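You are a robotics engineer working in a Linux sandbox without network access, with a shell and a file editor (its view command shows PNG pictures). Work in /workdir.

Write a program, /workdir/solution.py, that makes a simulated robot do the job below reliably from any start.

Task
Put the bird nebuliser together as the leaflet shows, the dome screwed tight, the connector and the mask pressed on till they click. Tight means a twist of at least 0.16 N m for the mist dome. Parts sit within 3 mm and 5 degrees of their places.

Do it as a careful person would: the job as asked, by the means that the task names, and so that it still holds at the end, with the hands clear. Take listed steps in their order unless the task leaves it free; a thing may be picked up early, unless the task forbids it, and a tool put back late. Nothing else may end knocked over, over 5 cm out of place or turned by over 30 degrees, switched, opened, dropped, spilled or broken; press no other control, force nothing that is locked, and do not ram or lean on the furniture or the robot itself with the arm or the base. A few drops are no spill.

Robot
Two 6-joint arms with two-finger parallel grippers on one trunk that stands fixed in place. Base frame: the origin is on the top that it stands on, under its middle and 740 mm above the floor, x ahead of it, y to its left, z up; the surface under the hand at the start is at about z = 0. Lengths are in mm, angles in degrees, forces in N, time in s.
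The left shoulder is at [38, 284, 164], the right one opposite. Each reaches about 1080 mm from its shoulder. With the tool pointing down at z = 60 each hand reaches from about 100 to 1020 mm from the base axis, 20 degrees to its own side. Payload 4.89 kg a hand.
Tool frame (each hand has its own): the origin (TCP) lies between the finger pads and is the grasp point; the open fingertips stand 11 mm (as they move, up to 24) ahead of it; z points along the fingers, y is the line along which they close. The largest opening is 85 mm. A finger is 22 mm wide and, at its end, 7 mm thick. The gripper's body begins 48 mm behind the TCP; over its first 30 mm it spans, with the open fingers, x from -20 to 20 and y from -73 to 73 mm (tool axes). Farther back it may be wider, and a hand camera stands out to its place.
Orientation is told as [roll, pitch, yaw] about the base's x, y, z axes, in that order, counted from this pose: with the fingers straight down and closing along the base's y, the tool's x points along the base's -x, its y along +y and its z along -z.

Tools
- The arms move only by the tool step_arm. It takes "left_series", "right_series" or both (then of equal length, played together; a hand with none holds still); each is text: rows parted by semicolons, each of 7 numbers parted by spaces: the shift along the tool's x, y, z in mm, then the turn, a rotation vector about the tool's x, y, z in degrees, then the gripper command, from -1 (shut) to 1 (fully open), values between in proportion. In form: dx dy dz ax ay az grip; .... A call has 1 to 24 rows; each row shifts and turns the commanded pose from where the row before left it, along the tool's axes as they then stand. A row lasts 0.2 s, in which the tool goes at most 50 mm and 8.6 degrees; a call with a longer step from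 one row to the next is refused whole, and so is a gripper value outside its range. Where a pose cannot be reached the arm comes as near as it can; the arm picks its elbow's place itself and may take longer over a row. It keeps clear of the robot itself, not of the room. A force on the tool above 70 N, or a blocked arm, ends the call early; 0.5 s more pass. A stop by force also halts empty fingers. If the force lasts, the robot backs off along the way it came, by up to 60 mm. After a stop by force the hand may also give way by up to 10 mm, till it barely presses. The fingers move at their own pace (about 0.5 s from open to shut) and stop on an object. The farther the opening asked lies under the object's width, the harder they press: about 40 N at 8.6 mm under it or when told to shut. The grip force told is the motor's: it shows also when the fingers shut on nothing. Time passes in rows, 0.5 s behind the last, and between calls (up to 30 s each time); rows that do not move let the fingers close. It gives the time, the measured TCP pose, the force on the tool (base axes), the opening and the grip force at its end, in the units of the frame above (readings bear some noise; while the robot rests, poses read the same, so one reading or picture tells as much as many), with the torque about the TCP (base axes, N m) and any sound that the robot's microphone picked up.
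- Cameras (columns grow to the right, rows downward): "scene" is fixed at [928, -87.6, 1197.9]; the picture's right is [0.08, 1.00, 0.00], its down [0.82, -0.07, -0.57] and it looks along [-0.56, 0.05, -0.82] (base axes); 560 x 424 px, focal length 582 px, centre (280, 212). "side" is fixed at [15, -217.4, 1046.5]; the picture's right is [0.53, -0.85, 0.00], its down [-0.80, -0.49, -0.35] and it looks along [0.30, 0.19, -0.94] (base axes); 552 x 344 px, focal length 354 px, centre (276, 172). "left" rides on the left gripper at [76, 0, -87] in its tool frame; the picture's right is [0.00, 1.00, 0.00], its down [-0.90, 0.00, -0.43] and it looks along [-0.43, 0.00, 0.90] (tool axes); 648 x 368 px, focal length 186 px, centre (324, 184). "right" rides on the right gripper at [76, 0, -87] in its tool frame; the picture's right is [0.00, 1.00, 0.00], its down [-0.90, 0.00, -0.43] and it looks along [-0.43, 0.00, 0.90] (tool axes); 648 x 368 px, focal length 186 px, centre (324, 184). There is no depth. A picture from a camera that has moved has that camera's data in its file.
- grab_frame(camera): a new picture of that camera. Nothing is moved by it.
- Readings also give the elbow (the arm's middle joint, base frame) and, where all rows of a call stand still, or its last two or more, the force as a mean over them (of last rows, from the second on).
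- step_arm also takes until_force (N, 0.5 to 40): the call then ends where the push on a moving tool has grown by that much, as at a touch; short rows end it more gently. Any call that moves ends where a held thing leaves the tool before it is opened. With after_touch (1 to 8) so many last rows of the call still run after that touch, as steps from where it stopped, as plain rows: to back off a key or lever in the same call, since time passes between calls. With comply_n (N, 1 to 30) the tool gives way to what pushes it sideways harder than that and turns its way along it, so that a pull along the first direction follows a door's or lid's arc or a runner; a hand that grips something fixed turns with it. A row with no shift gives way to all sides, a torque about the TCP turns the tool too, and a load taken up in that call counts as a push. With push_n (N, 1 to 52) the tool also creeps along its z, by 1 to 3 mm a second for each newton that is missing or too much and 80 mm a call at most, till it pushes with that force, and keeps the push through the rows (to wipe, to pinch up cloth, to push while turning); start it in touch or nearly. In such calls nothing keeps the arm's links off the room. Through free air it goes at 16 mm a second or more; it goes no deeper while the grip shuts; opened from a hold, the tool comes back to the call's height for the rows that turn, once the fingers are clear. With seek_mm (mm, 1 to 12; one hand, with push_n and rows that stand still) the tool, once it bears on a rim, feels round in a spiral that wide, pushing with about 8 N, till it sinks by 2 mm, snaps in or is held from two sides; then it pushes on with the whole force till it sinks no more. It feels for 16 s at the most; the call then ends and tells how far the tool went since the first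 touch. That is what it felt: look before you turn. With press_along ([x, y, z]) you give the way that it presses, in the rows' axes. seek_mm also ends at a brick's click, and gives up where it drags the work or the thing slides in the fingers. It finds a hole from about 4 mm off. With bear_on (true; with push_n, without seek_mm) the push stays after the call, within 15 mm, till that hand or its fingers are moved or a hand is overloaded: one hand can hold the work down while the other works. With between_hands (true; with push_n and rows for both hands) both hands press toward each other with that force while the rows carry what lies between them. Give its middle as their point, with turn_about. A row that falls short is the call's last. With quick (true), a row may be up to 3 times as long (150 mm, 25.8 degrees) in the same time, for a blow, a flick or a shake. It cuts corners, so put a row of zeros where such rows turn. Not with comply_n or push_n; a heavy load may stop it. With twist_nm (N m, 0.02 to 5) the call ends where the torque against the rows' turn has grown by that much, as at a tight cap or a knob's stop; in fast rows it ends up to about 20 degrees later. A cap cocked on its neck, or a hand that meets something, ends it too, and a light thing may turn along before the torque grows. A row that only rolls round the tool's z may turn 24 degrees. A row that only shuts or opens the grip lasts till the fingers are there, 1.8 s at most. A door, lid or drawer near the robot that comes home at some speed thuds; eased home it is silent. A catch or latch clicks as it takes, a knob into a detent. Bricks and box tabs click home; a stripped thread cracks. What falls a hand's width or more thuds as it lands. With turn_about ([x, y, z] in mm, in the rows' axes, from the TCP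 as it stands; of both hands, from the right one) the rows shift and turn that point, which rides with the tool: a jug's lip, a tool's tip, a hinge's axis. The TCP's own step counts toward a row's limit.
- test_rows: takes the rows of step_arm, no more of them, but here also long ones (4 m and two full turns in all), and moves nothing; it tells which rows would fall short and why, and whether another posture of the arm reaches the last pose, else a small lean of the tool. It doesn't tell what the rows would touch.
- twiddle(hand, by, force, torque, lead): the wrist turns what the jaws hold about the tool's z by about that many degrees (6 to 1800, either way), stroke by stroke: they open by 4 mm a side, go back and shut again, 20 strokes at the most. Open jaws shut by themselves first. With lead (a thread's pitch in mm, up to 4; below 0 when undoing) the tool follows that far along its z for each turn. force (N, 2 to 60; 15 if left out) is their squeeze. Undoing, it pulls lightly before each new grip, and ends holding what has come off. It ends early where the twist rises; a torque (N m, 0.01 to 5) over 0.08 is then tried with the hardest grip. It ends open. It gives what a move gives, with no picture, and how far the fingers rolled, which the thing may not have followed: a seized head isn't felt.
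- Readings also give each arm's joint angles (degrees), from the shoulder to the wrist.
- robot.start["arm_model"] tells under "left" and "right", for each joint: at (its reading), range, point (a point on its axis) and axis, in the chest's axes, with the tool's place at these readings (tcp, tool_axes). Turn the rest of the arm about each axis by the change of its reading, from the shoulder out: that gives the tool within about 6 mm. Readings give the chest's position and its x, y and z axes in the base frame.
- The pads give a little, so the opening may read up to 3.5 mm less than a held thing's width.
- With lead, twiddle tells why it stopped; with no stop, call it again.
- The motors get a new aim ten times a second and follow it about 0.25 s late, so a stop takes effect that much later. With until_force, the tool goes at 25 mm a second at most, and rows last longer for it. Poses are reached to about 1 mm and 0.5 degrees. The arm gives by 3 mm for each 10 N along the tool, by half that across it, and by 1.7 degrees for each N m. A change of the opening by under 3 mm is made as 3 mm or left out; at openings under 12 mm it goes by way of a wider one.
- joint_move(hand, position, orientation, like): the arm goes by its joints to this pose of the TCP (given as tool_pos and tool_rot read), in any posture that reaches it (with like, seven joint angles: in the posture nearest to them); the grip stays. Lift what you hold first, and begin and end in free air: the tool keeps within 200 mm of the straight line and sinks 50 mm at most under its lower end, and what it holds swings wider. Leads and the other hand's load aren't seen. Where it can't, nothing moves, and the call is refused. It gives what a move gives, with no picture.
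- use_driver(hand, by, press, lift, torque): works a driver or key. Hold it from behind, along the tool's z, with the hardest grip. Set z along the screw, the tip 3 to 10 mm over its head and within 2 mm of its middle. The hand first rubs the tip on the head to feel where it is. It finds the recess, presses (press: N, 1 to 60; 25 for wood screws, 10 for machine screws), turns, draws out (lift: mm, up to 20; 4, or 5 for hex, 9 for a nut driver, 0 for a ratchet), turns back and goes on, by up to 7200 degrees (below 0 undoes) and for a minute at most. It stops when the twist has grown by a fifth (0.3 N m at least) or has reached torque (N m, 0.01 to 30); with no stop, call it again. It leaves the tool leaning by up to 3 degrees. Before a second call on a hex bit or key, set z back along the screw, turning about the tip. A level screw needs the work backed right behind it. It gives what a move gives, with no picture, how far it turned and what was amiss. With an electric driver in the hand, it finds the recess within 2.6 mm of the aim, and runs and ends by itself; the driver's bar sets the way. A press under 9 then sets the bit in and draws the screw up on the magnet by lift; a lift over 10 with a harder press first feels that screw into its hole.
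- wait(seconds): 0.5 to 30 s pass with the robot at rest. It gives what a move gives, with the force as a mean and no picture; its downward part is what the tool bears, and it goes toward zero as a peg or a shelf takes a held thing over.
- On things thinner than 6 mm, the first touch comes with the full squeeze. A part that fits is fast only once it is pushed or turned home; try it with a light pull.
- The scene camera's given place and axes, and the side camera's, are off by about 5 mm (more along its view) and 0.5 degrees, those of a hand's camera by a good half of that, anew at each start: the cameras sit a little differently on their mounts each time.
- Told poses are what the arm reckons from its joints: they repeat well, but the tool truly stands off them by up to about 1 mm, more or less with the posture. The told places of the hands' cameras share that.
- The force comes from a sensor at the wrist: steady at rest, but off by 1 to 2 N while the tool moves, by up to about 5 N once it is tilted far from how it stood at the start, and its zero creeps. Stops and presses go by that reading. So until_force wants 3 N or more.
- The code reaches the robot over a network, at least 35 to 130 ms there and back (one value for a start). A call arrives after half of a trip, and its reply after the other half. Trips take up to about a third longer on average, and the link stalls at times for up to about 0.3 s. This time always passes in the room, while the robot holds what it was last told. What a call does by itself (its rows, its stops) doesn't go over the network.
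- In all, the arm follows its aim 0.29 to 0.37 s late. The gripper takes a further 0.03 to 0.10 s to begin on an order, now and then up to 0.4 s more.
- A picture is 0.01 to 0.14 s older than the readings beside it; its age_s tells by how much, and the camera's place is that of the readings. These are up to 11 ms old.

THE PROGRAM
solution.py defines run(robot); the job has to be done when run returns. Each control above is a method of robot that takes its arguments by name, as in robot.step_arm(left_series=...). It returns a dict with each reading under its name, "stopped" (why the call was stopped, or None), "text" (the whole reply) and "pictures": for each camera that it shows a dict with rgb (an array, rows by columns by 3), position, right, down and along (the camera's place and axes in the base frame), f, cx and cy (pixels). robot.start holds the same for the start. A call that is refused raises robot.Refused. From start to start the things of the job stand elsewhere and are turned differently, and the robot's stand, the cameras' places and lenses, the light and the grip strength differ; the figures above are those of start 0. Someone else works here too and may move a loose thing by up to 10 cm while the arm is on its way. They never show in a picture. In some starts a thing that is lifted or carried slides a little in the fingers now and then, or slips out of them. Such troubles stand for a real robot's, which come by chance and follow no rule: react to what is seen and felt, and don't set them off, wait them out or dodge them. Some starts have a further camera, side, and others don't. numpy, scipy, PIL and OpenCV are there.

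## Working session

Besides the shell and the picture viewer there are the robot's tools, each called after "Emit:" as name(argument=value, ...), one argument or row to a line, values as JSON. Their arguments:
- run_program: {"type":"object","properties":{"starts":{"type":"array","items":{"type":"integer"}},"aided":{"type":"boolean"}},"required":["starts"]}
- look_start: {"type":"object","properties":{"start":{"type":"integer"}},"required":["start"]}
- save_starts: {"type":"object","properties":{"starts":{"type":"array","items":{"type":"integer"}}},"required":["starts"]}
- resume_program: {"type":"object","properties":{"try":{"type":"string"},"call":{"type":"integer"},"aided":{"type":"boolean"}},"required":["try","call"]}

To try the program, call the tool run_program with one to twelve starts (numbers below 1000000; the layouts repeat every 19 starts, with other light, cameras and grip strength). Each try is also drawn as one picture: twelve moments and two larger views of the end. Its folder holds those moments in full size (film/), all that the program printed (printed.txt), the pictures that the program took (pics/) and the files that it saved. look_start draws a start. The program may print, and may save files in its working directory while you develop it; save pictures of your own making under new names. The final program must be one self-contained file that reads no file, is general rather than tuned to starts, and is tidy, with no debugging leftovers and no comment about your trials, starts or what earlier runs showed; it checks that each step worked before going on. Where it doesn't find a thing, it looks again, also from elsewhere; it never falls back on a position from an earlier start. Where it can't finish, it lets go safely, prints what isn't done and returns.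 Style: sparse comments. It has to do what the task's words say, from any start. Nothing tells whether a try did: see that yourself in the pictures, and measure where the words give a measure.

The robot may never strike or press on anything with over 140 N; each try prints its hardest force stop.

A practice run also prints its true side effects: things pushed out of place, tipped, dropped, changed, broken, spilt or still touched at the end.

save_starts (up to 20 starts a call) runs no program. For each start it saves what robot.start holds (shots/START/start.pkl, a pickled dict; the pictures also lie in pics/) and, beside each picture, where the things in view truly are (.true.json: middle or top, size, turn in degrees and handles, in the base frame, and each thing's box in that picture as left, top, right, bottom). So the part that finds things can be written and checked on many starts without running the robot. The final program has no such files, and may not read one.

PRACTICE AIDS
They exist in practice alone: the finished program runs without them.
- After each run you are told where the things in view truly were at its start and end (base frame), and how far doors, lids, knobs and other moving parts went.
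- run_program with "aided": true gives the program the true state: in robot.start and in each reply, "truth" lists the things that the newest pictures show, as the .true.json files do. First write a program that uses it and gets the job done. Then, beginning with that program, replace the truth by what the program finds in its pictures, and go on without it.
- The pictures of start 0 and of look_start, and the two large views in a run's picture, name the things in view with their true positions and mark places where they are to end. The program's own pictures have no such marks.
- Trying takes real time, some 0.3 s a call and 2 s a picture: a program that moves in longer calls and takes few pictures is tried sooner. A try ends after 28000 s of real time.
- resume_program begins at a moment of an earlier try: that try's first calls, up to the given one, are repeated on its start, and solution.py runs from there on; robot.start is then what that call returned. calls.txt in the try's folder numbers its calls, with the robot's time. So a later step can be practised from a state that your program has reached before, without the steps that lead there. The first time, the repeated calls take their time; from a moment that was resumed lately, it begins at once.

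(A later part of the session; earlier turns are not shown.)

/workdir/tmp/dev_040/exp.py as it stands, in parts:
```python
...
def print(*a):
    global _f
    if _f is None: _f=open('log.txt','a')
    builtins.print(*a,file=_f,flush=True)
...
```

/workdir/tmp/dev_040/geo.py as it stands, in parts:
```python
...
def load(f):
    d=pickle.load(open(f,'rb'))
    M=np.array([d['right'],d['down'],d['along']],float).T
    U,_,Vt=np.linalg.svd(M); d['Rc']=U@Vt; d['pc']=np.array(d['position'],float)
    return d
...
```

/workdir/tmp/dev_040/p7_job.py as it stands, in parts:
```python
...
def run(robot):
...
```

Emit:
run_program(
  starts=[120,121,122,123,124,125,126,127,128,129,130,131],
)

```text
start 120: the program ran to its end; ended at 469 s after 301 calls; force stops 0; side effects: none; picture: runs/040_start120/film.png
truly, at the start (base frame, mm): medicine cup middle [187.0, 284.0, 16.0], turned 142.0 degrees; mist baffle middle [341.0, -192.0, 13.0], turned -72.0 degrees; mist dome middle [337.0, -311.0, 29.0], turned 178.0 degrees; ribbed connector middle [114.0, 133.0, 15.0], turned -38.0 degrees; beak mask middle [175.0, -196.0, 30.0], turned 36.0 degrees; leaflet middle [520.0, 18.0, 133.0], turned -89.0 degrees; leaflet middle [848.0, 10.0, 133.0], turned 90.0 degrees
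truly, at the end (base frame, mm): medicine cup middle [228.0, 10.0, 66.0], turned -37.0 degrees; mist baffle middle [228.0, 10.0, 88.0], turned -42.0 degrees; mist dome middle [228.0, 10.0, 91.0], turned -136.0 degrees; ribbed connector middle [228.0, 10.0, 140.0], turned 150.0 degrees; beak mask middle [228.0, 10.0, 181.0], turned 57.0 degrees
The medicine cup is in place.
The mist baffle is in place.
The mist dome is in place.
The ribbed connector is in place.
The beak mask is in place.

start 121: the program ran to its end; ended at 432 s after 271 calls; force stops 0; side effects: none; picture: runs/040_start121/film.png
truly, at the start (base frame, mm): medicine cup middle [340.0, 220.0, 16.0], turned 156.0 degrees; mist baffle middle [286.0, 133.0, 13.0], turned -69.0 degrees; mist dome middle [380.0, -147.0, 29.0], turned -167.0 degrees; ribbed connector middle [219.0, 128.0, 15.0], turned 58.0 degrees; beak mask middle [165.0, -223.0, 30.0], turned 66.0 degrees; leaflet middle [545.0, -73.0, 133.0], turned -91.0 degrees
truly, at the end (base frame, mm): medicine cup middle [278.0, -40.0, 66.0], turned 119.0 degrees; mist baffle middle [278.0, -39.0, 88.0], turned -85.0 degrees; mist dome middle [278.0, -40.0, 91.0], turned 145.0 degrees; ribbed connector middle [278.0, -40.0, 140.0], turned 125.0 degrees; beak mask middle [278.0, -40.0, 181.0], turned 159.0 degrees
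The medicine cup is in place.
The mist baffle is in place.
The mist dome is in place.
The ribbed connector is in place.
The beak mask is in place.

start 122: the program ran to its end; ended at 442 s after 304 calls; force stops 0; side effects: none; picture: runs/040_start122/film.png
truly, at the start (base frame, mm): medicine cup middle [432.0, 298.0, 16.0], turned 123.0 degrees; mist baffle middle [358.0, -86.0, 13.0], turned 86.0 degrees; mist dome middle [434.0, 14.0, 29.0], turned 70.0 degrees; ribbed connector middle [434.0, 174.0, 15.0], turned 173.0 degrees; beak mask middle [424.0, -290.0, 30.0], turned 71.0 degrees; leaflet middle [611.0, 40.0, 133.0], turned -91.0 degrees
truly, at the end (base frame, mm): medicine cup middle [328.0, 60.0, 66.0], turned 85.0 degrees; mist baffle middle [328.0, 60.0, 88.0], turned 116.0 degrees; mist dome middle [328.0, 60.0, 91.0], turned 84.0 degrees; ribbed connector middle [328.0, 60.0, 140.0], turned -2.0 degrees; beak mask middle [328.0, 60.0, 181.0], turned 112.0 degrees
The medicine cup is in place.
The mist baffle is in place.
The mist dome is in place.
The ribbed connector is in place.
The beak mask is in place.

start 123: the program ran to its end; ended at 477 s after 304 calls; force stops 0; side effects: none; picture: runs/040_start123/film.png
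truly, at the start (base frame, mm): medicine cup middle [290.0, 195.0, 16.0], turned -48.0 degrees; mist baffle middle [287.0, -237.0, 13.0], turned 120.0 degrees; mist dome middle [79.0, -130.0, 29.0], turned -123.0 degrees; ribbed connector middle [132.0, 218.0, 15.0], turned 5.0 degrees; beak mask middle [446.0, -315.0, 30.0], turned 164.0 degrees; leaflet middle [465.0, 141.0, 133.0], turned -94.0 degrees
truly, at the end (base frame, mm): medicine cup middle [278.0, 10.0, 66.0], turned -75.0 degrees; mist dome middle [278.0, 10.0, 91.0], turned -154.0 degrees; ribbed connector middle [278.0, 10.0, 140.0], turned 130.0 degrees; beak mask middle [278.0, 10.0, 181.0], turned -149.0 degrees
The medicine cup is in place.
The mist baffle is in place.
The mist dome is in place.
The ribbed connector is in place.
The beak mask is in place.

start 124: the program ran to its end; ended at 499 s after 315 calls; force stops 0; side effects: none; picture: runs/040_start124/film.png
truly, at the start (base frame, mm): medicine cup middle [425.0, 146.0, 16.0], turned -85.0 degrees; mist baffle middle [111.0, 1.0, 13.0], turned 52.0 degrees; mist dome middle [322.0, -186.0, 29.0], turned -163.0 degrees; ribbed connector middle [197.0, 105.0, 15.0], turned -50.0 degrees; beak mask middle [205.0, -312.0, 30.0], turned -58.0 degrees; leaflet middle [606.0, 119.0, 133.0], turned -98.0 degrees
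truly, at the end (base frame, mm): medicine cup middle [328.0, 10.0, 66.0], turned -120.0 degrees; mist baffle middle [328.0, 11.0, 88.0], turned -173.0 degrees; mist dome middle [328.0, 10.0, 91.0], turned 4.0 degrees; ribbed connector middle [328.0, 10.0, 140.0], turned 145.0 degrees; beak mask middle [328.0, 10.0, 181.0], turned 135.0 degrees
The medicine cup is in place.
Trying again: the mist baffle does not sit right.
The mist baffle is in place.
The mist dome is in place.
The ribbed connector is in place.
The beak mask is in place.

start 125: the program ran to its end; ended at 661 s after 424 calls; force stops 0; side effects: none; picture: runs/040_start125/film.png
truly, at the start (base frame, mm): medicine cup middle [340.0, 379.0, 16.0], turned -95.0 degrees; mist baffle middle [117.0, -130.0, 13.0], turned -126.0 degrees; mist dome middle [83.0, 96.0, 29.0], turned 111.0 degrees; ribbed connector middle [204.0, 298.0, 15.0], turned -179.0 degrees; beak mask middle [290.0, -22.0, 30.0], turned -20.0 degrees; leaflet middle [516.0, 42.0, 133.0], turned -81.0 degrees
truly, at the end (base frame, mm): medicine cup middle [229.0, 60.0, 66.0], turned -69.0 degrees; mist baffle middle [228.0, 59.0, 88.0], turned -115.0 degrees; mist dome middle [228.0, 60.0, 91.0], turned -27.0 degrees; ribbed connector middle [228.0, 60.0, 140.0], turned 142.0 degrees; beak mask middle [228.0, 60.0, 181.0], turned 25.0 degrees
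Trying again: stopped in row 5 (left hand): the held thing left the tool.
Trying again: the medicine cup has left its grip.
The medicine cup is in place.
The mist baffle is in place.
The mist dome is in place.
The ribbed connector is in place.
The beak mask is in place.

start 126: the program ran to its end; ended at 534 s after 370 calls; force stops 0; side effects: none; picture: runs/040_start126/film.png
truly, at the start (base frame, mm): medicine cup middle [435.0, 290.0, 16.0], turned -164.0 degrees; mist baffle middle [546.0, -81.0, 13.0], turned -3.0 degrees; mist dome middle [229.0, 9.0, 29.0], turned -27.0 degrees; ribbed connector middle [179.0, 357.0, 15.0], turned -164.0 degrees; beak mask middle [388.0, -47.0, 30.0], turned -88.0 degrees; leaflet middle [593.0, 219.0, 133.0], turned -91.0 degrees; leaflet middle [948.0, 110.0, 133.0], turned 90.0 degrees
truly, at the end (base frame, mm): medicine cup middle [328.0, 110.0, 66.0], turned 169.0 degrees; mist baffle middle [328.0, 110.0, 88.0], turned 28.0 degrees; mist dome middle [328.0, 110.0, 91.0], turned -39.0 degrees; ribbed connector middle [328.0, 110.0, 140.0], turned -31.0 degrees; beak mask middle [328.0, 110.0, 181.0], turned -63.0 degrees
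The medicine cup is in place.
The mist baffle is in place.
The mist dome is in place.
Trying again: stopped in row 11 (left hand): the held thing left the tool.
The ribbed connector is in place.
The beak mask is in place.

start 127: the program ran to its end; ended at 621 s after 419 calls; force stops 0; side effects: none; picture: runs/040_start127/film.png
truly, at the start (base frame, mm): medicine cup middle [309.0, -116.0, 16.0], turned 54.0 degrees; mist baffle middle [98.0, -278.0, 13.0], turned 102.0 degrees; mist dome middle [87.0, -150.0, 29.0], turned -99.0 degrees; ribbed connector middle [82.0, 101.0, 15.0], turned 0.0 degrees; beak mask middle [283.0, -246.0, 30.0], turned 147.0 degrees; leaflet middle [493.0, -148.0, 133.0], turned -92.0 degrees; leaflet middle [848.0, -40.0, 133.0], turned 90.0 degrees
truly, at the end (base frame, mm): medicine cup middle [228.0, -40.0, 66.0], turned 117.0 degrees; mist dome middle [228.0, -40.0, 91.0], turned 132.0 degrees; ribbed connector middle [228.0, -40.0, 140.0], turned 130.0 degrees; beak mask middle [228.0, -40.0, 181.0], turned -179.0 degrees
The medicine cup is in place.
Trying again: the mist baffle is not where it was.
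Trying again: the mist baffle is not where it was.
The mist baffle is in place.
The mist dome is in place.
The ribbed connector is in place.
The beak mask is in place.

start 128: the program ran to its end; ended at 485 s after 324 calls; force stops 0; side effects: none; picture: runs/040_start128/film.png
truly, at the start (base frame, mm): medicine cup middle [424.0, 174.0, 16.0], turned -148.0 degrees; mist baffle middle [206.0, 138.0, 13.0], turned -130.0 degrees; mist dome middle [419.0, -78.0, 29.0], turned 157.0 degrees; ribbed connector middle [151.0, 270.0, 15.0], turned 36.0 degrees; beak mask middle [305.0, -83.0, 30.0], turned 163.0 degrees; leaflet middle [612.0, 103.0, 133.0], turned -84.0 degrees
truly, at the end (base frame, mm): medicine cup middle [328.0, 59.0, 66.0], turned -179.0 degrees; mist baffle middle [328.0, 60.0, 88.0], turned -178.0 degrees; mist dome middle [328.0, 60.0, 91.0], turned -133.0 degrees; ribbed connector middle [328.0, 60.0, 140.0], turned 146.0 degrees; beak mask middle [328.0, 60.0, 181.0], turned -178.0 degrees
The medicine cup is in place.
Trying again: the mist baffle is not where it was.
The mist baffle is in place.
The mist dome is in place.
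The ribbed connector is in place.
The beak mask is in place.

start 129: the program ran to its end; ended at 446 s after 299 calls; force stops 0; side effects: none; picture: runs/040_start129/film.png
truly, at the start (base frame, mm): medicine cup middle [345.0, 277.0, 16.0], turned -101.0 degrees; mist baffle middle [216.0, -140.0, 13.0], turned -129.0 degrees; mist dome middle [415.0, -67.0, 29.0], turned -85.0 degrees; ribbed connector middle [261.0, 245.0, 15.0], turned 101.0 degrees; beak mask middle [433.0, 49.0, 30.0], turned -76.0 degrees; leaflet middle [619.0, 47.0, 133.0], turned -97.0 degrees
truly, at the end (base frame, mm): medicine cup middle [329.0, 60.0, 66.0], turned -138.0 degrees; mist dome middle [328.0, 60.0, 91.0], turned -135.0 degrees; ribbed connector middle [328.0, 60.0, 140.0], turned 129.0 degrees; beak mask middle [329.0, 60.0, 181.0], turned 57.0 degrees
The medicine cup is in place.
The mist baffle is in place.
The mist dome is in place.
The ribbed connector is in place.
The beak mask is in place.

start 130: the program ran to its end; ended at 406 s after 272 calls; force stops 0; side effects: none; picture: runs/040_start130/film.png
truly, at the start (base frame, mm): medicine cup middle [284.0, -97.0, 16.0], turned 90.0 degrees; mist baffle middle [109.0, -48.0, 13.0], turned -110.0 degrees; mist dome middle [264.0, -190.0, 29.0], turned 107.0 degrees; ribbed connector middle [253.0, 389.0, 15.0], turned 14.0 degrees; beak mask middle [317.0, -314.0, 30.0], turned 52.0 degrees; leaflet middle [470.0, 31.0, 133.0], turned -91.0 degrees; leaflet middle [848.0, 10.0, 133.0], turned 90.0 degrees
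truly, at the end (base frame, mm): medicine cup middle [228.0, 10.0, 66.0], turned 74.0 degrees; mist baffle middle [228.0, 10.0, 88.0], turned 145.0 degrees; mist dome middle [228.0, 10.0, 91.0], turned -135.0 degrees; ribbed connector middle [228.0, 10.0, 140.0], turned 117.0 degrees; beak mask middle [229.0, 11.0, 181.0], turned 97.0 degrees
The medicine cup is in place.
The mist baffle is in place.
The mist dome is in place.
The ribbed connector is in place.
The beak mask is in place.

start 131: the program ran to its end; ended at 535 s after 355 calls; force stops 0; side effects: none; picture: runs/040_start131/film.png
truly, at the start (base frame, mm): medicine cup middle [91.0, 189.0, 16.0], turned -76.0 degrees; mist baffle middle [85.0, 48.0, 13.0], turned -57.0 degrees; mist dome middle [166.0, -158.0, 29.0], turned 26.0 degrees; ribbed connector middle [169.0, 232.0, 15.0], turned 63.0 degrees; beak mask middle [308.0, -91.0, 30.0], turned -61.0 degrees; leaflet middle [471.0, 61.0, 133.0], turned -90.0 degrees; leaflet middle [848.0, 10.0, 133.0], turned 90.0 degrees
truly, at the end (base frame, mm): medicine cup middle [228.0, 9.0, 66.0], turned -179.0 degrees; mist baffle middle [229.0, 9.0, 88.0], turned 32.0 degrees; mist dome middle [228.0, 10.0, 91.0], turned -135.0 degrees; ribbed connector middle [228.0, 10.0, 140.0], turned -86.0 degrees; beak mask middle [228.0, 10.0, 181.0], turned -81.0 degrees
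The medicine cup is in place.
The mist baffle is in place.
The mist dome is in place.
The ribbed connector is in place.
The beak mask is in place.
```

```bash
cd /workdir && ls runs/040_start123 runs/040_start123/film | head -30; ls runs/040_start123/pics | tail -30 | tr '\n' ' '; python3 - <<'E'
from PIL import Image, ImageDraw
ims=[]
for k in range(120,132):
    im=Image.open(f'runs/040_start{k}/film.png').convert('RGB').crop((56,600,584,1000)).resize((480,364))
    ImageDraw.Draw(im).text((4,4),str(k),fill=(255,0,0)); ims.append(im)
m=Image.new('RGB',(480*4,364*3))
for i,im in enumerate(ims): m.paste(im,(i%4*480,i//4*364))
m.save('tmp/ends040.png')
E
```

```text
runs/040_start123:
calls.txt
film
film.png
pics
printed.txt
solution.py

runs/040_start123/film:
00_0s.png
01_21s.png
02_41s.png
03_67s.png
04_84s.png
05_112s.png
06_136s.png
07_171s.png
08_205s.png
09_326s.png
10_387s.png
11_477s.png
215_right.json 215_right.png 223_right.json 223_right.png 243_right.json 243_right.png 250_left.json 250_left.png 255_left.json 255_left.png 260_left.json 260_left.png 264_left.json 264_left.png 273_left.json 273_left.png 293_left.json 293_left.png 299_right.json 299_right.png 303_right.json 303_right.png 309_right.json 309_right.png 313_right.json 313_right.png 320_right.json 320_right.png 340_right.json 340_right.png 
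```

View /workdir/tmp/ends040.png

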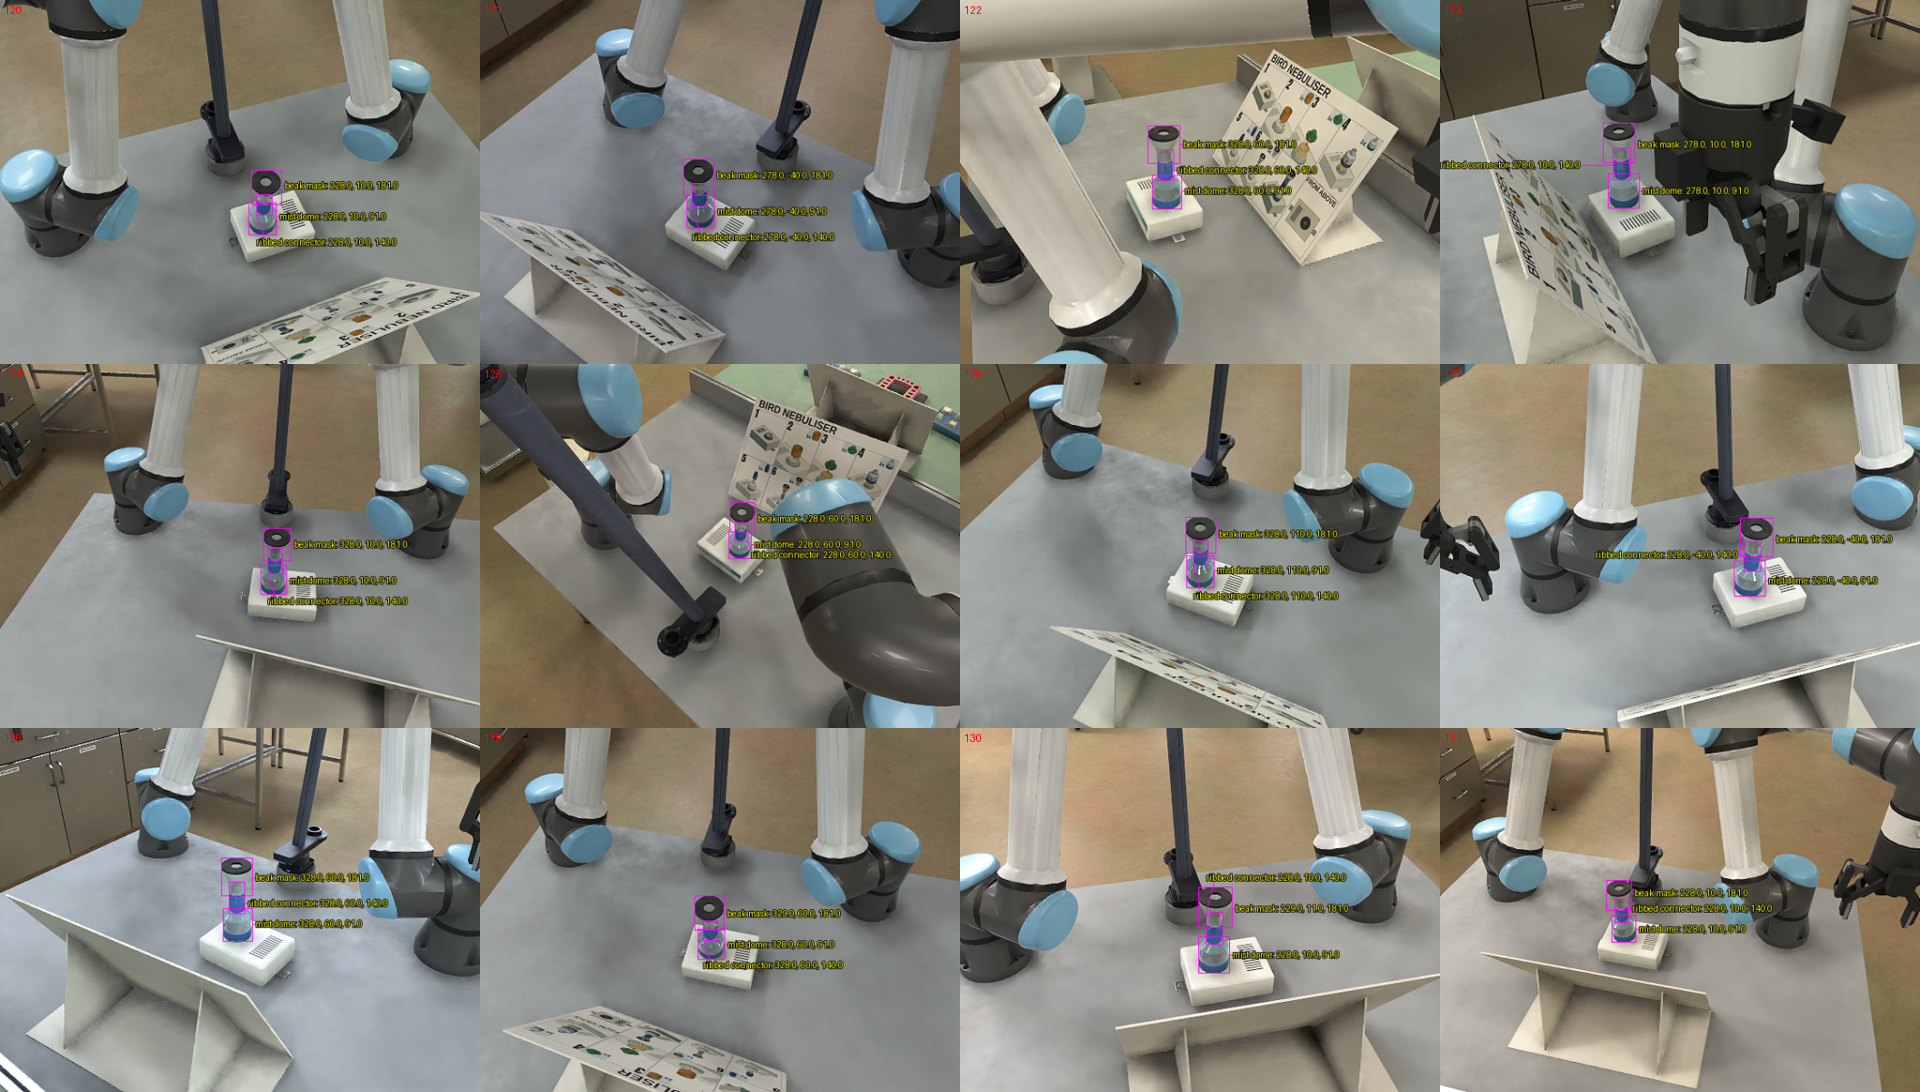

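```bash
cd /workdir && cat > tmp/close.py <<'E'
import sys,glob,json,numpy as np
from PIL import Image, ImageDraw
def close(run,neck,z=92,which=None,last=40):
    out=[]
    for f in sorted(glob.glob(f'runs/{run}/pics/*.json')):
        d=json.load(open(f))
        if 'left' not in f and 'right' not in f: continue
        p=np.array([*neck,z])-d['position']; q=np.array([d['right'],d['down'],d['along']])@p
        if not 60<q[2]<260: continue
        fl=d.get('f') or d.get('focal'); u,v=q[0]/q[2]*fl+d['cx'],q[1]/q[2]*fl+d['cy']
        if not(40<u<600 and 30<v<340): continue
        r=55*fl/q[2]; im=Image.open(f[:-5]+'.png').convert('RGB').crop((int(u-r),int(v-r),int(u+r),int(v+r))).resize((190,190),Image.BICUBIC)
        ImageDraw.Draw(im).text((2,2),run[-3:]+' '+f.split('/')[-1][:-5],fill=(255,0,0)); out.append(im)
    return out
if __name__=='__main__':
    rows=[close(r,eval(n))[-10:] for r,n in zip(sys.argv[1::2],sys.argv[2::2])]
    m=Image.new('RGB',(1900,190*len(rows)))
    for j,r in enumerate(rows):
        for i,im in enumerate(r): m.paste(im,(190*i,190*j))
    m.save('tmp/a.png')
E
head -c 500 runs/040_start123/pics/340_right.json; python3 tmp/close.py 040_start123 278,10 040_start127 228,-40 040_start129 328,60 040_start124 328,10
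```

```text
{"position": [221.8, -88.0, 309.9], "right": [-0.8679, 0.4967, 0.0011], "down": [0.2824, 0.4914, 0.8238], "along": [0.4086, 0.7154, -0.5668], "f": 186.0, "cx": 324.0, "cy": 184.0, "age_s": 0.05}
```

View /workdir/tmp/a.png

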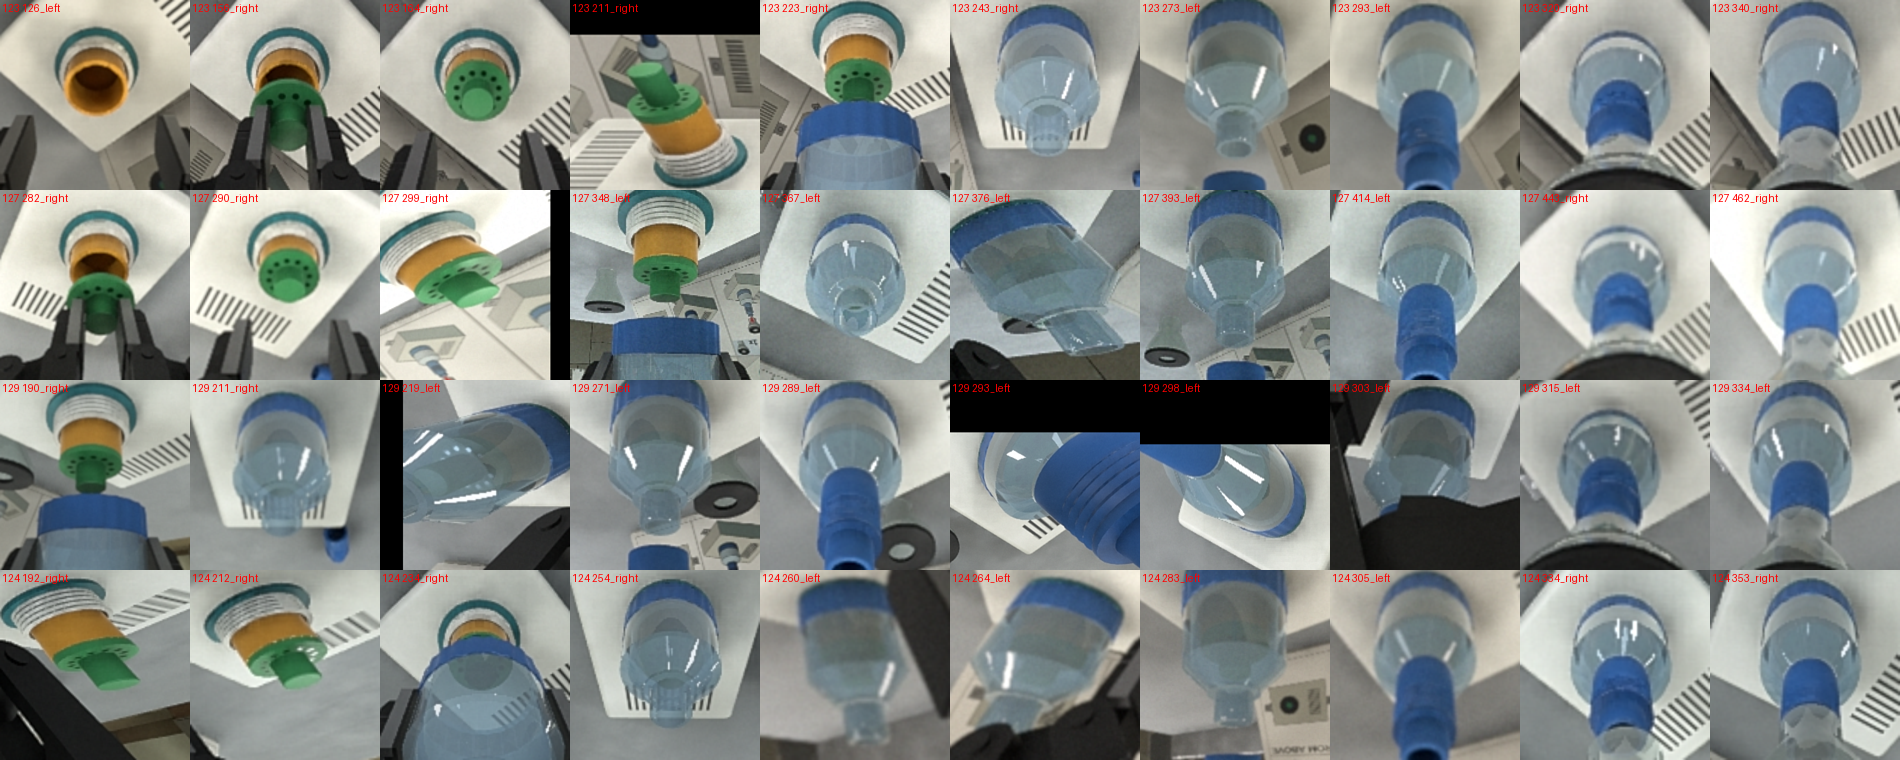

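```bash
cd /workdir && python3 - <<'E'
import glob
from PIL import Image, ImageDraw
def strip(run,lo,hi):
    fs=[f for f in sorted(glob.glob(f'runs/{run}/pics/*.png')) if lo<=int(f.split('/')[-1][:3])<=hi and 'scene' not in f and 'side' not in f]
    out=[]
    for f in fs:
        im=Image.open(f).convert('RGB').resize((324,184)); ImageDraw.Draw(im).text((2,2),run[-3:]+' '+f.split('/')[-1][:-4],fill=(255,0,0)); out.append(im)
    return out
ims=strip('040_start124',128,190)+strip('040_start127',128,282)
print(len(ims))
m=Image.new('RGB',(324*6,184*((len(ims)+5)//6)))
for i,im in enumerate(ims): m.paste(im,(i%6*324,i//6*184))
m.save('tmp/a.png')
E
```

```text
38
```

View /workdir/tmp/a.png

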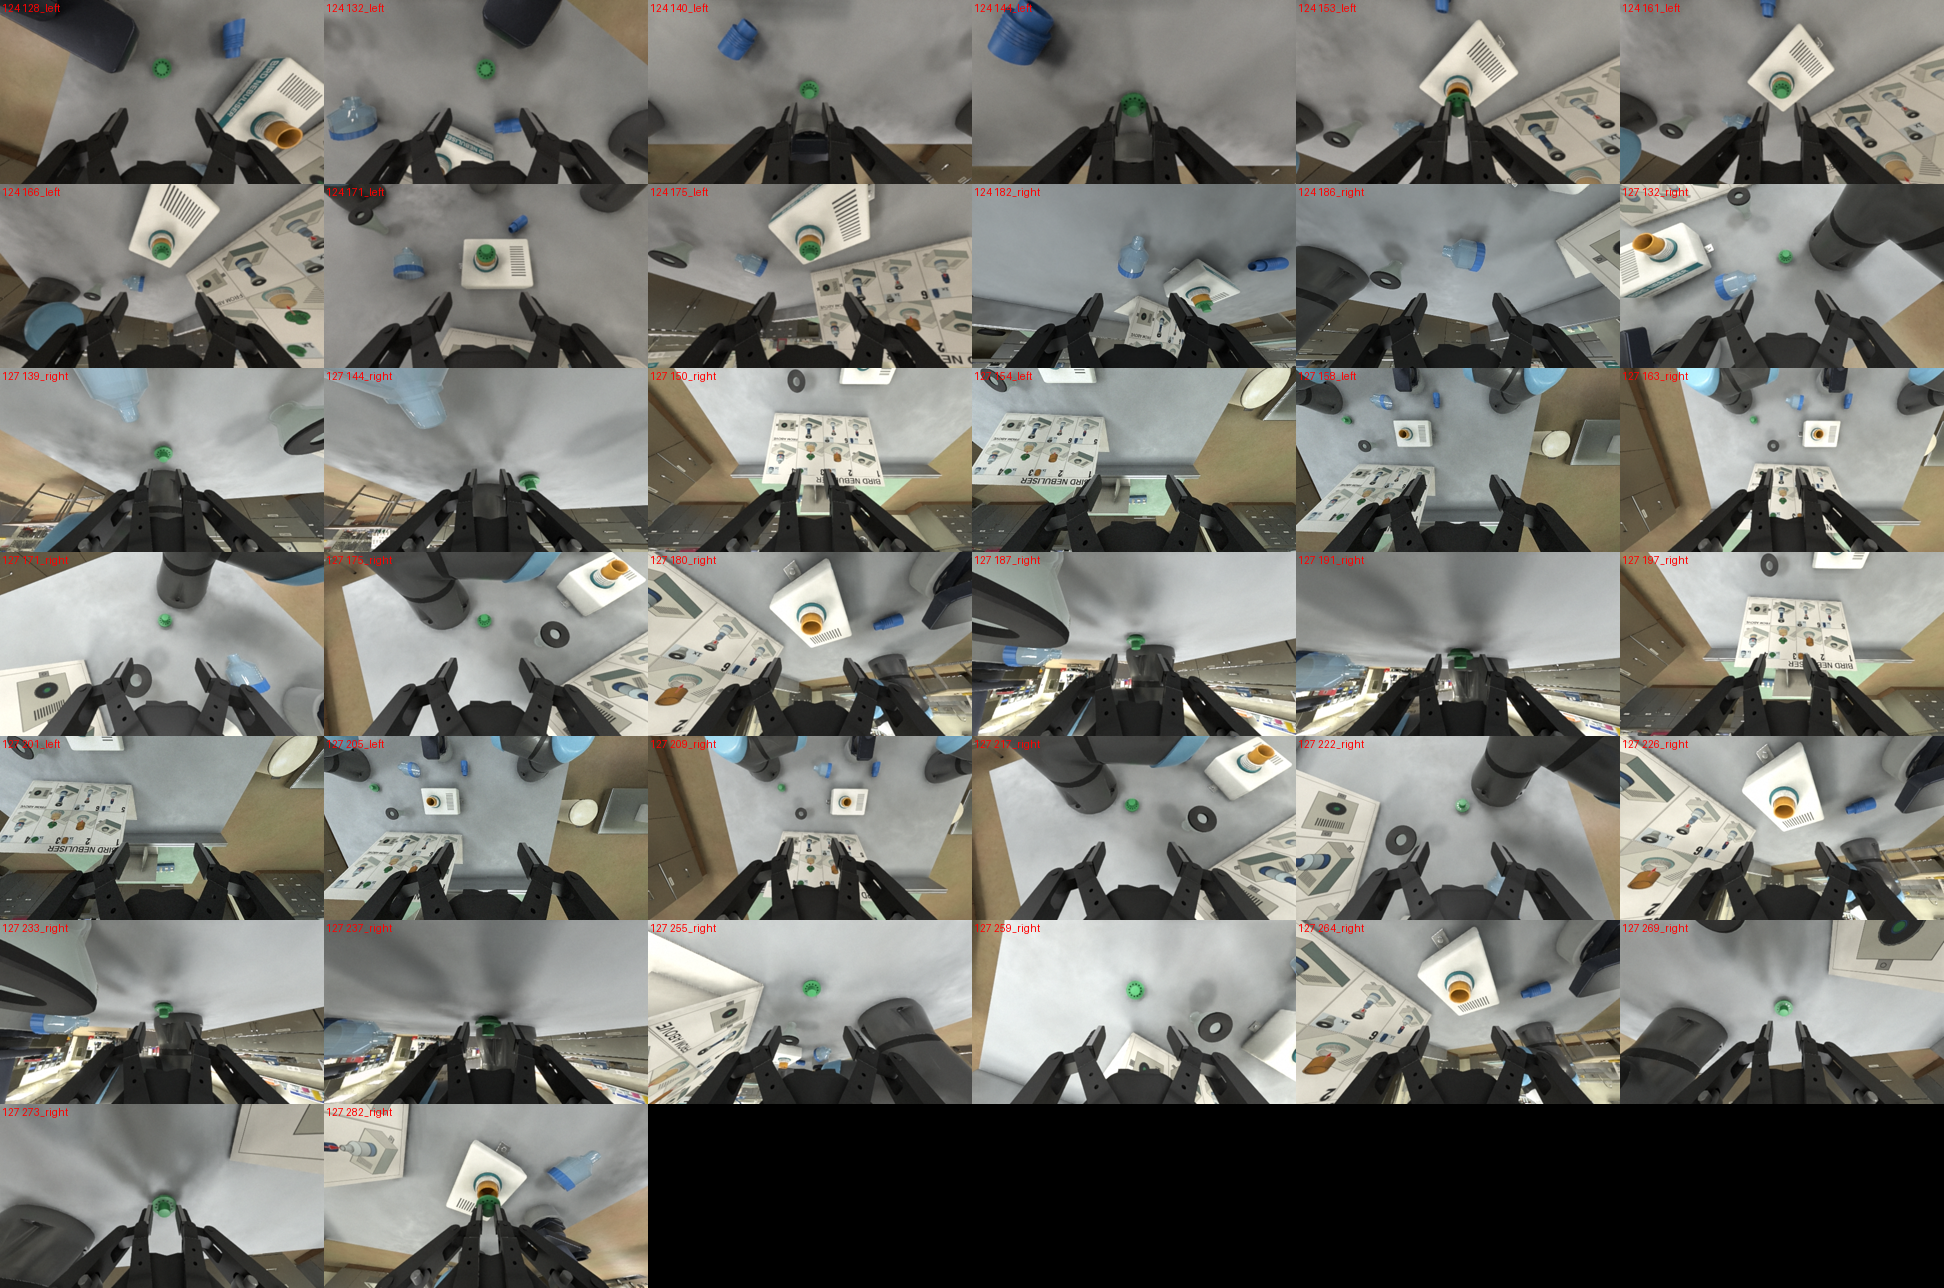

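Emit:
run_program(
  starts=[132,133,134,135,136,137,138,139,140,141,142,143],
)

```text
start 132: the program ran to its end; ended at 426 s after 276 calls; force stops 0; side effects: none; picture: runs/041_start132/film.png
truly, at the start (base frame, mm): medicine cup middle [227.0, 122.0, 16.0], turned 32.0 degrees; mist baffle middle [440.0, -41.0, 13.0], turned 124.0 degrees; mist dome middle [167.0, -50.0, 29.0], turned -155.0 degrees; ribbed connector middle [421.0, 270.0, 15.0], turned -81.0 degrees; beak mask middle [369.0, -339.0, 30.0], turned -109.0 degrees; leaflet middle [619.0, 8.0, 133.0], turned -97.0 degrees
truly, at the end (base frame, mm): medicine cup middle [328.0, -40.0, 66.0], turned 33.0 degrees; mist baffle middle [328.0, -40.0, 88.0], turned 90.0 degrees; mist dome middle [328.0, -40.0, 91.0], turned -163.0 degrees; ribbed connector middle [328.0, -40.0, 140.0], turned 135.0 degrees; beak mask middle [328.0, -40.0, 181.0], turned -49.0 degrees
The medicine cup is in place.
The mist baffle is in place.
The mist dome is in place.
The ribbed connector is in place.
The beak mask is in place.

start 133: the program ran to its end; ended at 469 s after 301 calls; force stops 0; side effects: none; picture: runs/041_start133/film.png
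truly, at the start (base frame, mm): medicine cup middle [428.0, 89.0, 16.0], turned 155.0 degrees; mist baffle middle [244.0, -172.0, 13.0], turned 22.0 degrees; mist dome middle [127.0, -14.0, 29.0], turned 129.0 degrees; ribbed connector middle [307.0, 281.0, 15.0], turned 25.0 degrees; beak mask middle [410.0, -330.0, 30.0], turned -117.0 degrees; leaflet middle [582.0, -63.0, 133.0], turned -91.0 degrees
truly, at the end (base frame, mm): medicine cup middle [329.0, -40.0, 66.0], turned 107.0 degrees; mist baffle middle [328.0, -41.0, 88.0], turned 36.0 degrees; mist dome middle [328.0, -40.0, 91.0], turned -140.0 degrees; ribbed connector middle [328.0, -40.0, 140.0], turned 135.0 degrees; beak mask middle [328.0, -40.0, 181.0], turned -77.0 degrees
The medicine cup is in place.
The mist baffle is in place.
The mist dome is in place.
The ribbed connector is in place.
The beak mask is in place.

start 134: the program ran to its end; ended at 1026 s after 652 calls; force stops 0; side effects: none; picture: runs/041_start134/film.png
truly, at the start (base frame, mm): medicine cup middle [324.0, 234.0, 16.0], turned -136.0 degrees; mist baffle middle [230.0, -64.0, 13.0], turned 15.0 degrees; mist dome middle [384.0, -37.0, 29.0], turned 74.0 degrees; ribbed connector middle [194.0, 265.0, 15.0], turned -16.0 degrees; beak mask middle [263.0, -156.0, 30.0], turned 125.0 degrees; leaflet middle [541.0, 139.0, 133.0], turned -92.0 degrees; leaflet middle [948.0, 60.0, 133.0], turned 90.0 degrees
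truly, at the end (base frame, mm): medicine cup middle [328.0, 60.0, 66.0], turned 89.0 degrees; mist baffle middle [328.0, 61.0, 88.0], turned 21.0 degrees; mist dome middle [328.0, 60.0, 91.0], turned -123.0 degrees; ribbed connector middle [328.0, 60.0, 140.0], turned 61.0 degrees; beak mask middle [328.0, 60.0, 181.0], turned 143.0 degrees
Trying again: the medicine cup does not go in.
Trying again: the medicine cup lies the other way round.
Trying again: the medicine cup does not go in.
Trying again: the medicine cup does not go in.
The medicine cup is in place.
The mist baffle is in place.
The mist dome is in place.
Trying again: the ribbed connector does not go in.
Trying again: the ribbed connector does not click.
The ribbed connector is in place.
The beak mask is in place.

start 135: the program ran to its end; ended at 463 s after 298 calls; force stops 0; side effects: none; picture: runs/041_start135/film.png
truly, at the start (base frame, mm): medicine cup middle [381.0, 181.0, 16.0], turned -77.0 degrees; mist baffle middle [357.0, -265.0, 13.0], turned 141.0 degrees; mist dome middle [289.0, -146.0, 29.0], turned -132.0 degrees; ribbed connector middle [408.0, 338.0, 15.0], turned -108.0 degrees; beak mask middle [411.0, -114.0, 30.0], turned 99.0 degrees; leaflet middle [573.0, -124.0, 133.0], turned -90.0 degrees
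truly, at the end (base frame, mm): medicine cup middle [328.0, -40.0, 66.0], turned -109.0 degrees; mist baffle middle [328.0, -40.0, 88.0], turned -176.0 degrees; mist dome middle [328.0, -40.0, 91.0], turned 116.0 degrees; ribbed connector middle [328.0, -40.0, 140.0], turned 127.0 degrees; beak mask middle [328.0, -40.0, 181.0], turned 31.0 degrees
The medicine cup is in place.
The mist baffle is in place.
Trying again: the mist dome is not where it was.
The mist dome is in place.
The ribbed connector is in place.
The beak mask is in place.

start 136: the program ran to its end; ended at 446 s after 305 calls; force stops 0; side effects: none; picture: runs/041_start136/film.png
truly, at the start (base frame, mm): medicine cup middle [338.0, 280.0, 16.0], turned 89.0 degrees; mist baffle middle [294.0, -146.0, 13.0], turned 107.0 degrees; mist dome middle [136.0, -177.0, 29.0], turned 0.0 degrees; ribbed connector middle [261.0, 308.0, 15.0], turned -6.0 degrees; beak mask middle [147.0, -263.0, 30.0], turned 76.0 degrees; leaflet middle [507.0, -44.0, 133.0], turned -76.0 degrees; leaflet middle [898.0, 60.0, 133.0], turned 90.0 degrees
truly, at the end (base frame, mm): medicine cup middle [279.0, 60.0, 66.0], turned 50.0 degrees; mist baffle middle [278.0, 60.0, 88.0], turned 123.0 degrees; mist dome middle [278.0, 60.0, 91.0], turned 64.0 degrees; ribbed connector middle [278.0, 60.0, 140.0], turned 127.0 degrees; beak mask middle [278.0, 60.0, 181.0], turned -103.0 degrees
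The medicine cup is in place.
The mist baffle is in place.
The mist dome is in place.
The ribbed connector is in place.
The beak mask is in place.

start 137: the program ran to its end; ended at 476 s after 308 calls; force stops 0; side effects: none; picture: runs/041_start137/film.png
truly, at the start (base frame, mm): medicine cup middle [310.0, 183.0, 16.0], turned -20.0 degrees; mist baffle middle [392.0, -67.0, 13.0], turned -26.0 degrees; mist dome middle [352.0, -227.0, 29.0], turned 54.0 degrees; ribbed connector middle [235.0, -1.0, 15.0], turned 52.0 degrees; beak mask middle [180.0, -109.0, 30.0], turned 59.0 degrees; leaflet middle [608.0, -50.0, 133.0], turned -70.0 degrees
truly, at the end (base frame, mm): medicine cup middle [328.0, 10.0, 66.0], turned 1.0 degrees; mist baffle middle [328.0, 10.0, 88.0], turned -103.0 degrees; mist dome middle [328.0, 10.0, 91.0], turned -147.0 degrees; ribbed connector middle [328.0, 10.0, 140.0], turned -28.0 degrees; beak mask middle [328.0, 10.0, 181.0], turned 63.0 degrees
The medicine cup is in place.
The mist baffle is in place.
The mist dome is in place.
The ribbed connector is in place.
The beak mask is in place.

start 138: the program ran to its end; ended at 429 s after 271 calls; force stops 0; side effects: none; picture: runs/041_start138/film.png
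truly, at the start (base frame, mm): medicine cup middle [397.0, 253.0, 16.0], turned 137.0 degrees; mist baffle middle [250.0, -187.0, 13.0], turned 76.0 degrees; mist dome middle [426.0, -227.0, 29.0], turned -179.0 degrees; ribbed connector middle [298.0, 266.0, 15.0], turned -132.0 degrees; beak mask middle [300.0, -23.0, 30.0], turned 98.0 degrees; leaflet middle [610.0, 123.0, 133.0], turned -97.0 degrees; leaflet middle [948.0, 60.0, 133.0], turned 90.0 degrees
truly, at the end (base frame, mm): medicine cup middle [328.0, 60.0, 66.0], turned 106.0 degrees; mist baffle middle [328.0, 60.0, 88.0], turned 92.0 degrees; mist dome middle [328.0, 60.0, 91.0], turned -138.0 degrees; ribbed connector middle [328.0, 60.0, 140.0], turned 140.0 degrees; beak mask middle [328.0, 60.0, 181.0], turned -34.0 degrees
The medicine cup is in place.
The mist baffle is in place.
The mist dome is in place.
The ribbed connector is in place.
The beak mask is in place.

start 139: the program ran to its end; ended at 693 s after 481 calls; force stops 0; side effects: none; picture: runs/041_start139/film.png
truly, at the start (base frame, mm): medicine cup middle [187.0, 284.0, 16.0], turned 142.0 degrees; mist baffle middle [340.0, -192.0, 13.0], turned -72.0 degrees; mist dome middle [337.0, -311.0, 29.0], turned 178.0 degrees; ribbed connector middle [114.0, 133.0, 15.0], turned -38.0 degrees; beak mask middle [175.0, -196.0, 30.0], turned 36.0 degrees; leaflet middle [520.0, 18.0, 133.0], turned -89.0 degrees; leaflet middle [848.0, 10.0, 133.0], turned 90.0 degrees
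truly, at the end (base frame, mm): medicine cup middle [228.0, 10.0, 66.0], turned -36.0 degrees; mist baffle middle [228.0, 11.0, 88.0], turned -37.0 degrees; mist dome middle [228.0, 10.0, 91.0], turned -16.0 degrees; ribbed connector middle [228.0, 10.0, 140.0], turned 160.0 degrees; beak mask middle [228.0, 10.0, 181.0], turned 54.0 degrees
Trying again: the medicine cup is not where it was.
The medicine cup is in place.
The mist baffle is in place.
Trying again: stopped in row 3 (right hand): the held thing left the tool.
Trying again: stopped in row 3 (left hand): the held thing left the tool.
The mist dome is in place.
The ribbed connector is in place.
The beak mask is in place.

start 140: the program ran to its end; ended at 512 s after 321 calls; force stops 0; side effects: none; picture: runs/041_start140/film.png
truly, at the start (base frame, mm): medicine cup middle [340.0, 220.0, 16.0], turned 156.0 degrees; mist baffle middle [286.0, 133.0, 13.0], turned -69.0 degrees; mist dome middle [380.0, -147.0, 29.0], turned -167.0 degrees; ribbed connector middle [219.0, 128.0, 15.0], turned 58.0 degrees; beak mask middle [165.0, -223.0, 30.0], turned 66.0 degrees; leaflet middle [545.0, -73.0, 133.0], turned -91.0 degrees; leaflet middle [898.0, -40.0, 133.0], turned 90.0 degrees
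truly, at the end (base frame, mm): medicine cup middle [278.0, -40.0, 66.0], turned 125.0 degrees; mist baffle middle [278.0, -40.0, 88.0], turned -89.0 degrees; mist dome middle [278.0, -40.0, 91.0], turned 173.0 degrees; ribbed connector middle [278.0, -40.0, 140.0], turned 125.0 degrees; beak mask middle [278.0, -40.0, 181.0], turned 151.0 degrees
The medicine cup is in place.
The mist baffle is in place.
Trying again: stopped in row 3 (left hand): the held thing left the tool.
The mist dome is in place.
The ribbed connector is in place.
The beak mask is in place.

start 141: the program ran to its end; ended at 498 s after 333 calls; force stops 0; side effects: none; picture: runs/041_start141/film.png
truly, at the start (base frame, mm): medicine cup middle [432.0, 297.0, 16.0], turned 123.0 degrees; mist baffle middle [358.0, -86.0, 13.0], turned 86.0 degrees; mist dome middle [434.0, 14.0, 29.0], turned 70.0 degrees; ribbed connector middle [434.0, 174.0, 15.0], turned 173.0 degrees; beak mask middle [424.0, -291.0, 30.0], turned 71.0 degrees; leaflet middle [611.0, 40.0, 133.0], turned -91.0 degrees
truly, at the end (base frame, mm): medicine cup middle [328.0, 61.0, 66.0], turned 85.0 degrees; mist baffle middle [328.0, 60.0, 88.0], turned 102.0 degrees; mist dome middle [328.0, 60.0, 91.0], turned -164.0 degrees; ribbed connector middle [328.0, 60.0, 140.0], turned -29.0 degrees; beak mask middle [328.0, 60.0, 181.0], turned 120.0 degrees
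The medicine cup is in place.
The mist baffle is in place.
The mist dome is in place.
Trying again: the ribbed connector has shifted in the fingers.
The ribbed connector is in place.
The beak mask is in place.

start 142: the program ran to its end; ended at 475 s after 307 calls; force stops 0; side effects: none; picture: runs/041_start142/film.png
truly, at the start (base frame, mm): medicine cup middle [290.0, 195.0, 16.0], turned -48.0 degrees; mist baffle middle [287.0, -238.0, 13.0], turned 120.0 degrees; mist dome middle [79.0, -130.0, 29.0], turned -123.0 degrees; ribbed connector middle [132.0, 218.0, 15.0], turned 5.0 degrees; beak mask middle [446.0, -315.0, 30.0], turned 164.0 degrees; leaflet middle [466.0, 141.0, 133.0], turned -94.0 degrees; leaflet middle [898.0, 10.0, 133.0], turned 90.0 degrees
truly, at the end (base frame, mm): medicine cup middle [278.0, 10.0, 66.0], turned -81.0 degrees; mist baffle middle [277.0, 9.0, 88.0], turned 147.0 degrees; mist dome middle [278.0, 10.0, 91.0], turned -136.0 degrees; ribbed connector middle [278.0, 10.0, 140.0], turned 130.0 degrees; beak mask middle [278.0, 10.0, 181.0], turned -148.0 degrees
The medicine cup is in place.
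The mist baffle is in place.
The mist dome is in place.
The ribbed connector is in place.
The beak mask is in place.

start 143: the program ran to its end; ended at 473 s after 296 calls; force stops 0; side effects: none; picture: runs/041_start143/film.png
truly, at the start (base frame, mm): medicine cup middle [425.0, 146.0, 16.0], turned -85.0 degrees; mist baffle middle [111.0, 1.0, 13.0], turned 52.0 degrees; mist dome middle [322.0, -186.0, 29.0], turned -163.0 degrees; ribbed connector middle [197.0, 105.0, 15.0], turned -50.0 degrees; beak mask middle [205.0, -312.0, 30.0], turned -58.0 degrees; leaflet middle [606.0, 119.0, 133.0], turned -98.0 degrees
truly, at the end (base frame, mm): medicine cup middle [329.0, 11.0, 66.0], turned -135.0 degrees; mist baffle middle [329.0, 11.0, 88.0], turned -175.0 degrees; mist dome middle [328.0, 10.0, 91.0], turned 106.0 degrees; ribbed connector middle [328.0, 10.0, 140.0], turned 145.0 degrees; beak mask middle [328.0, 10.0, 181.0], turned 135.0 degrees
The medicine cup is in place.
The mist baffle is in place.
Trying again: the mist dome is not where it was.
The mist dome is in place.
The ribbed connector is in place.
The beak mask is in place.
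```

```bash
cd /workdir && cmp solution.py tmp/final_040.py && ls runs/041_start134/pics | grep png | tr '\n' ' '; python3 - <<'E'
import glob
from PIL import Image, ImageDraw
fs=[f for f in sorted(glob.glob('runs/041_start134/pics/*.png')) if 'scene' not in f and 'side' not in f][:42]
m=Image.new('RGB',(324*6,184*7))
for i,f in enumerate(fs):
    im=Image.open(f).convert('RGB').resize((324,184)); ImageDraw.Draw(im).text((2,2),f.split('/')[-1][:-4],fill=(255,0,0)); m.paste(im,(i%6*324,i//6*184))
m.save('tmp/a.png')
E
```

```text
000_left.png 000_right.png 000_scene.png 000_side.png 007_right.png 011_left.png 016_left.png 020_right.png 027_left.png 032_left.png 036_left.png 041_left.png 050_right.png 055_right.png 060_right.png 064_right.png 069_right.png 073_left.png 078_right.png 082_left.png 090_left.png 095_left.png 100_left.png 104_right.png 109_left.png 113_right.png 120_left.png 125_left.png 131_left.png 135_left.png 143_left.png 148_left.png 160_left.png 173_left.png 193_left.png 197_left.png 203_left.png 209_left.png 213_left.png 219_left.png 223_left.png 231_left.png 235_left.png 247_left.png 259_left.png 278_left.png 283_left.png 288_left.png 292_left.png 300_left.png 304_left.png 316_left.png 328_left.png 347_left.png 351_left.png 356_left.png 360_right.png 364_right.png 368_left.png 374_left.png 379_left.png 386_right.png 390_right.png 397_right.png 405_right.png 410_right.png 414_right.png 419_right.png 423_right.png 431_right.png 438_right.png 443_right.png 447_right.png 452_right.png 456_right.png 464_right.png 482_right.png 488_left.png 492_left.png 498_left.png 502_left.png 509_left.png 513_left.png 525_left.png 536_left.png 555_left.png 559_left.png 564_left.png 568_left.png 575_left.png 579_left.png 605_left.png 610_left.png 616_right.png 620_right.png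 625_right.png 629_right.png 637_right.png 657_right.png 661_right.png 665_right.png 670_right.png 674_right.png 681_right.png 700_right.png 
```

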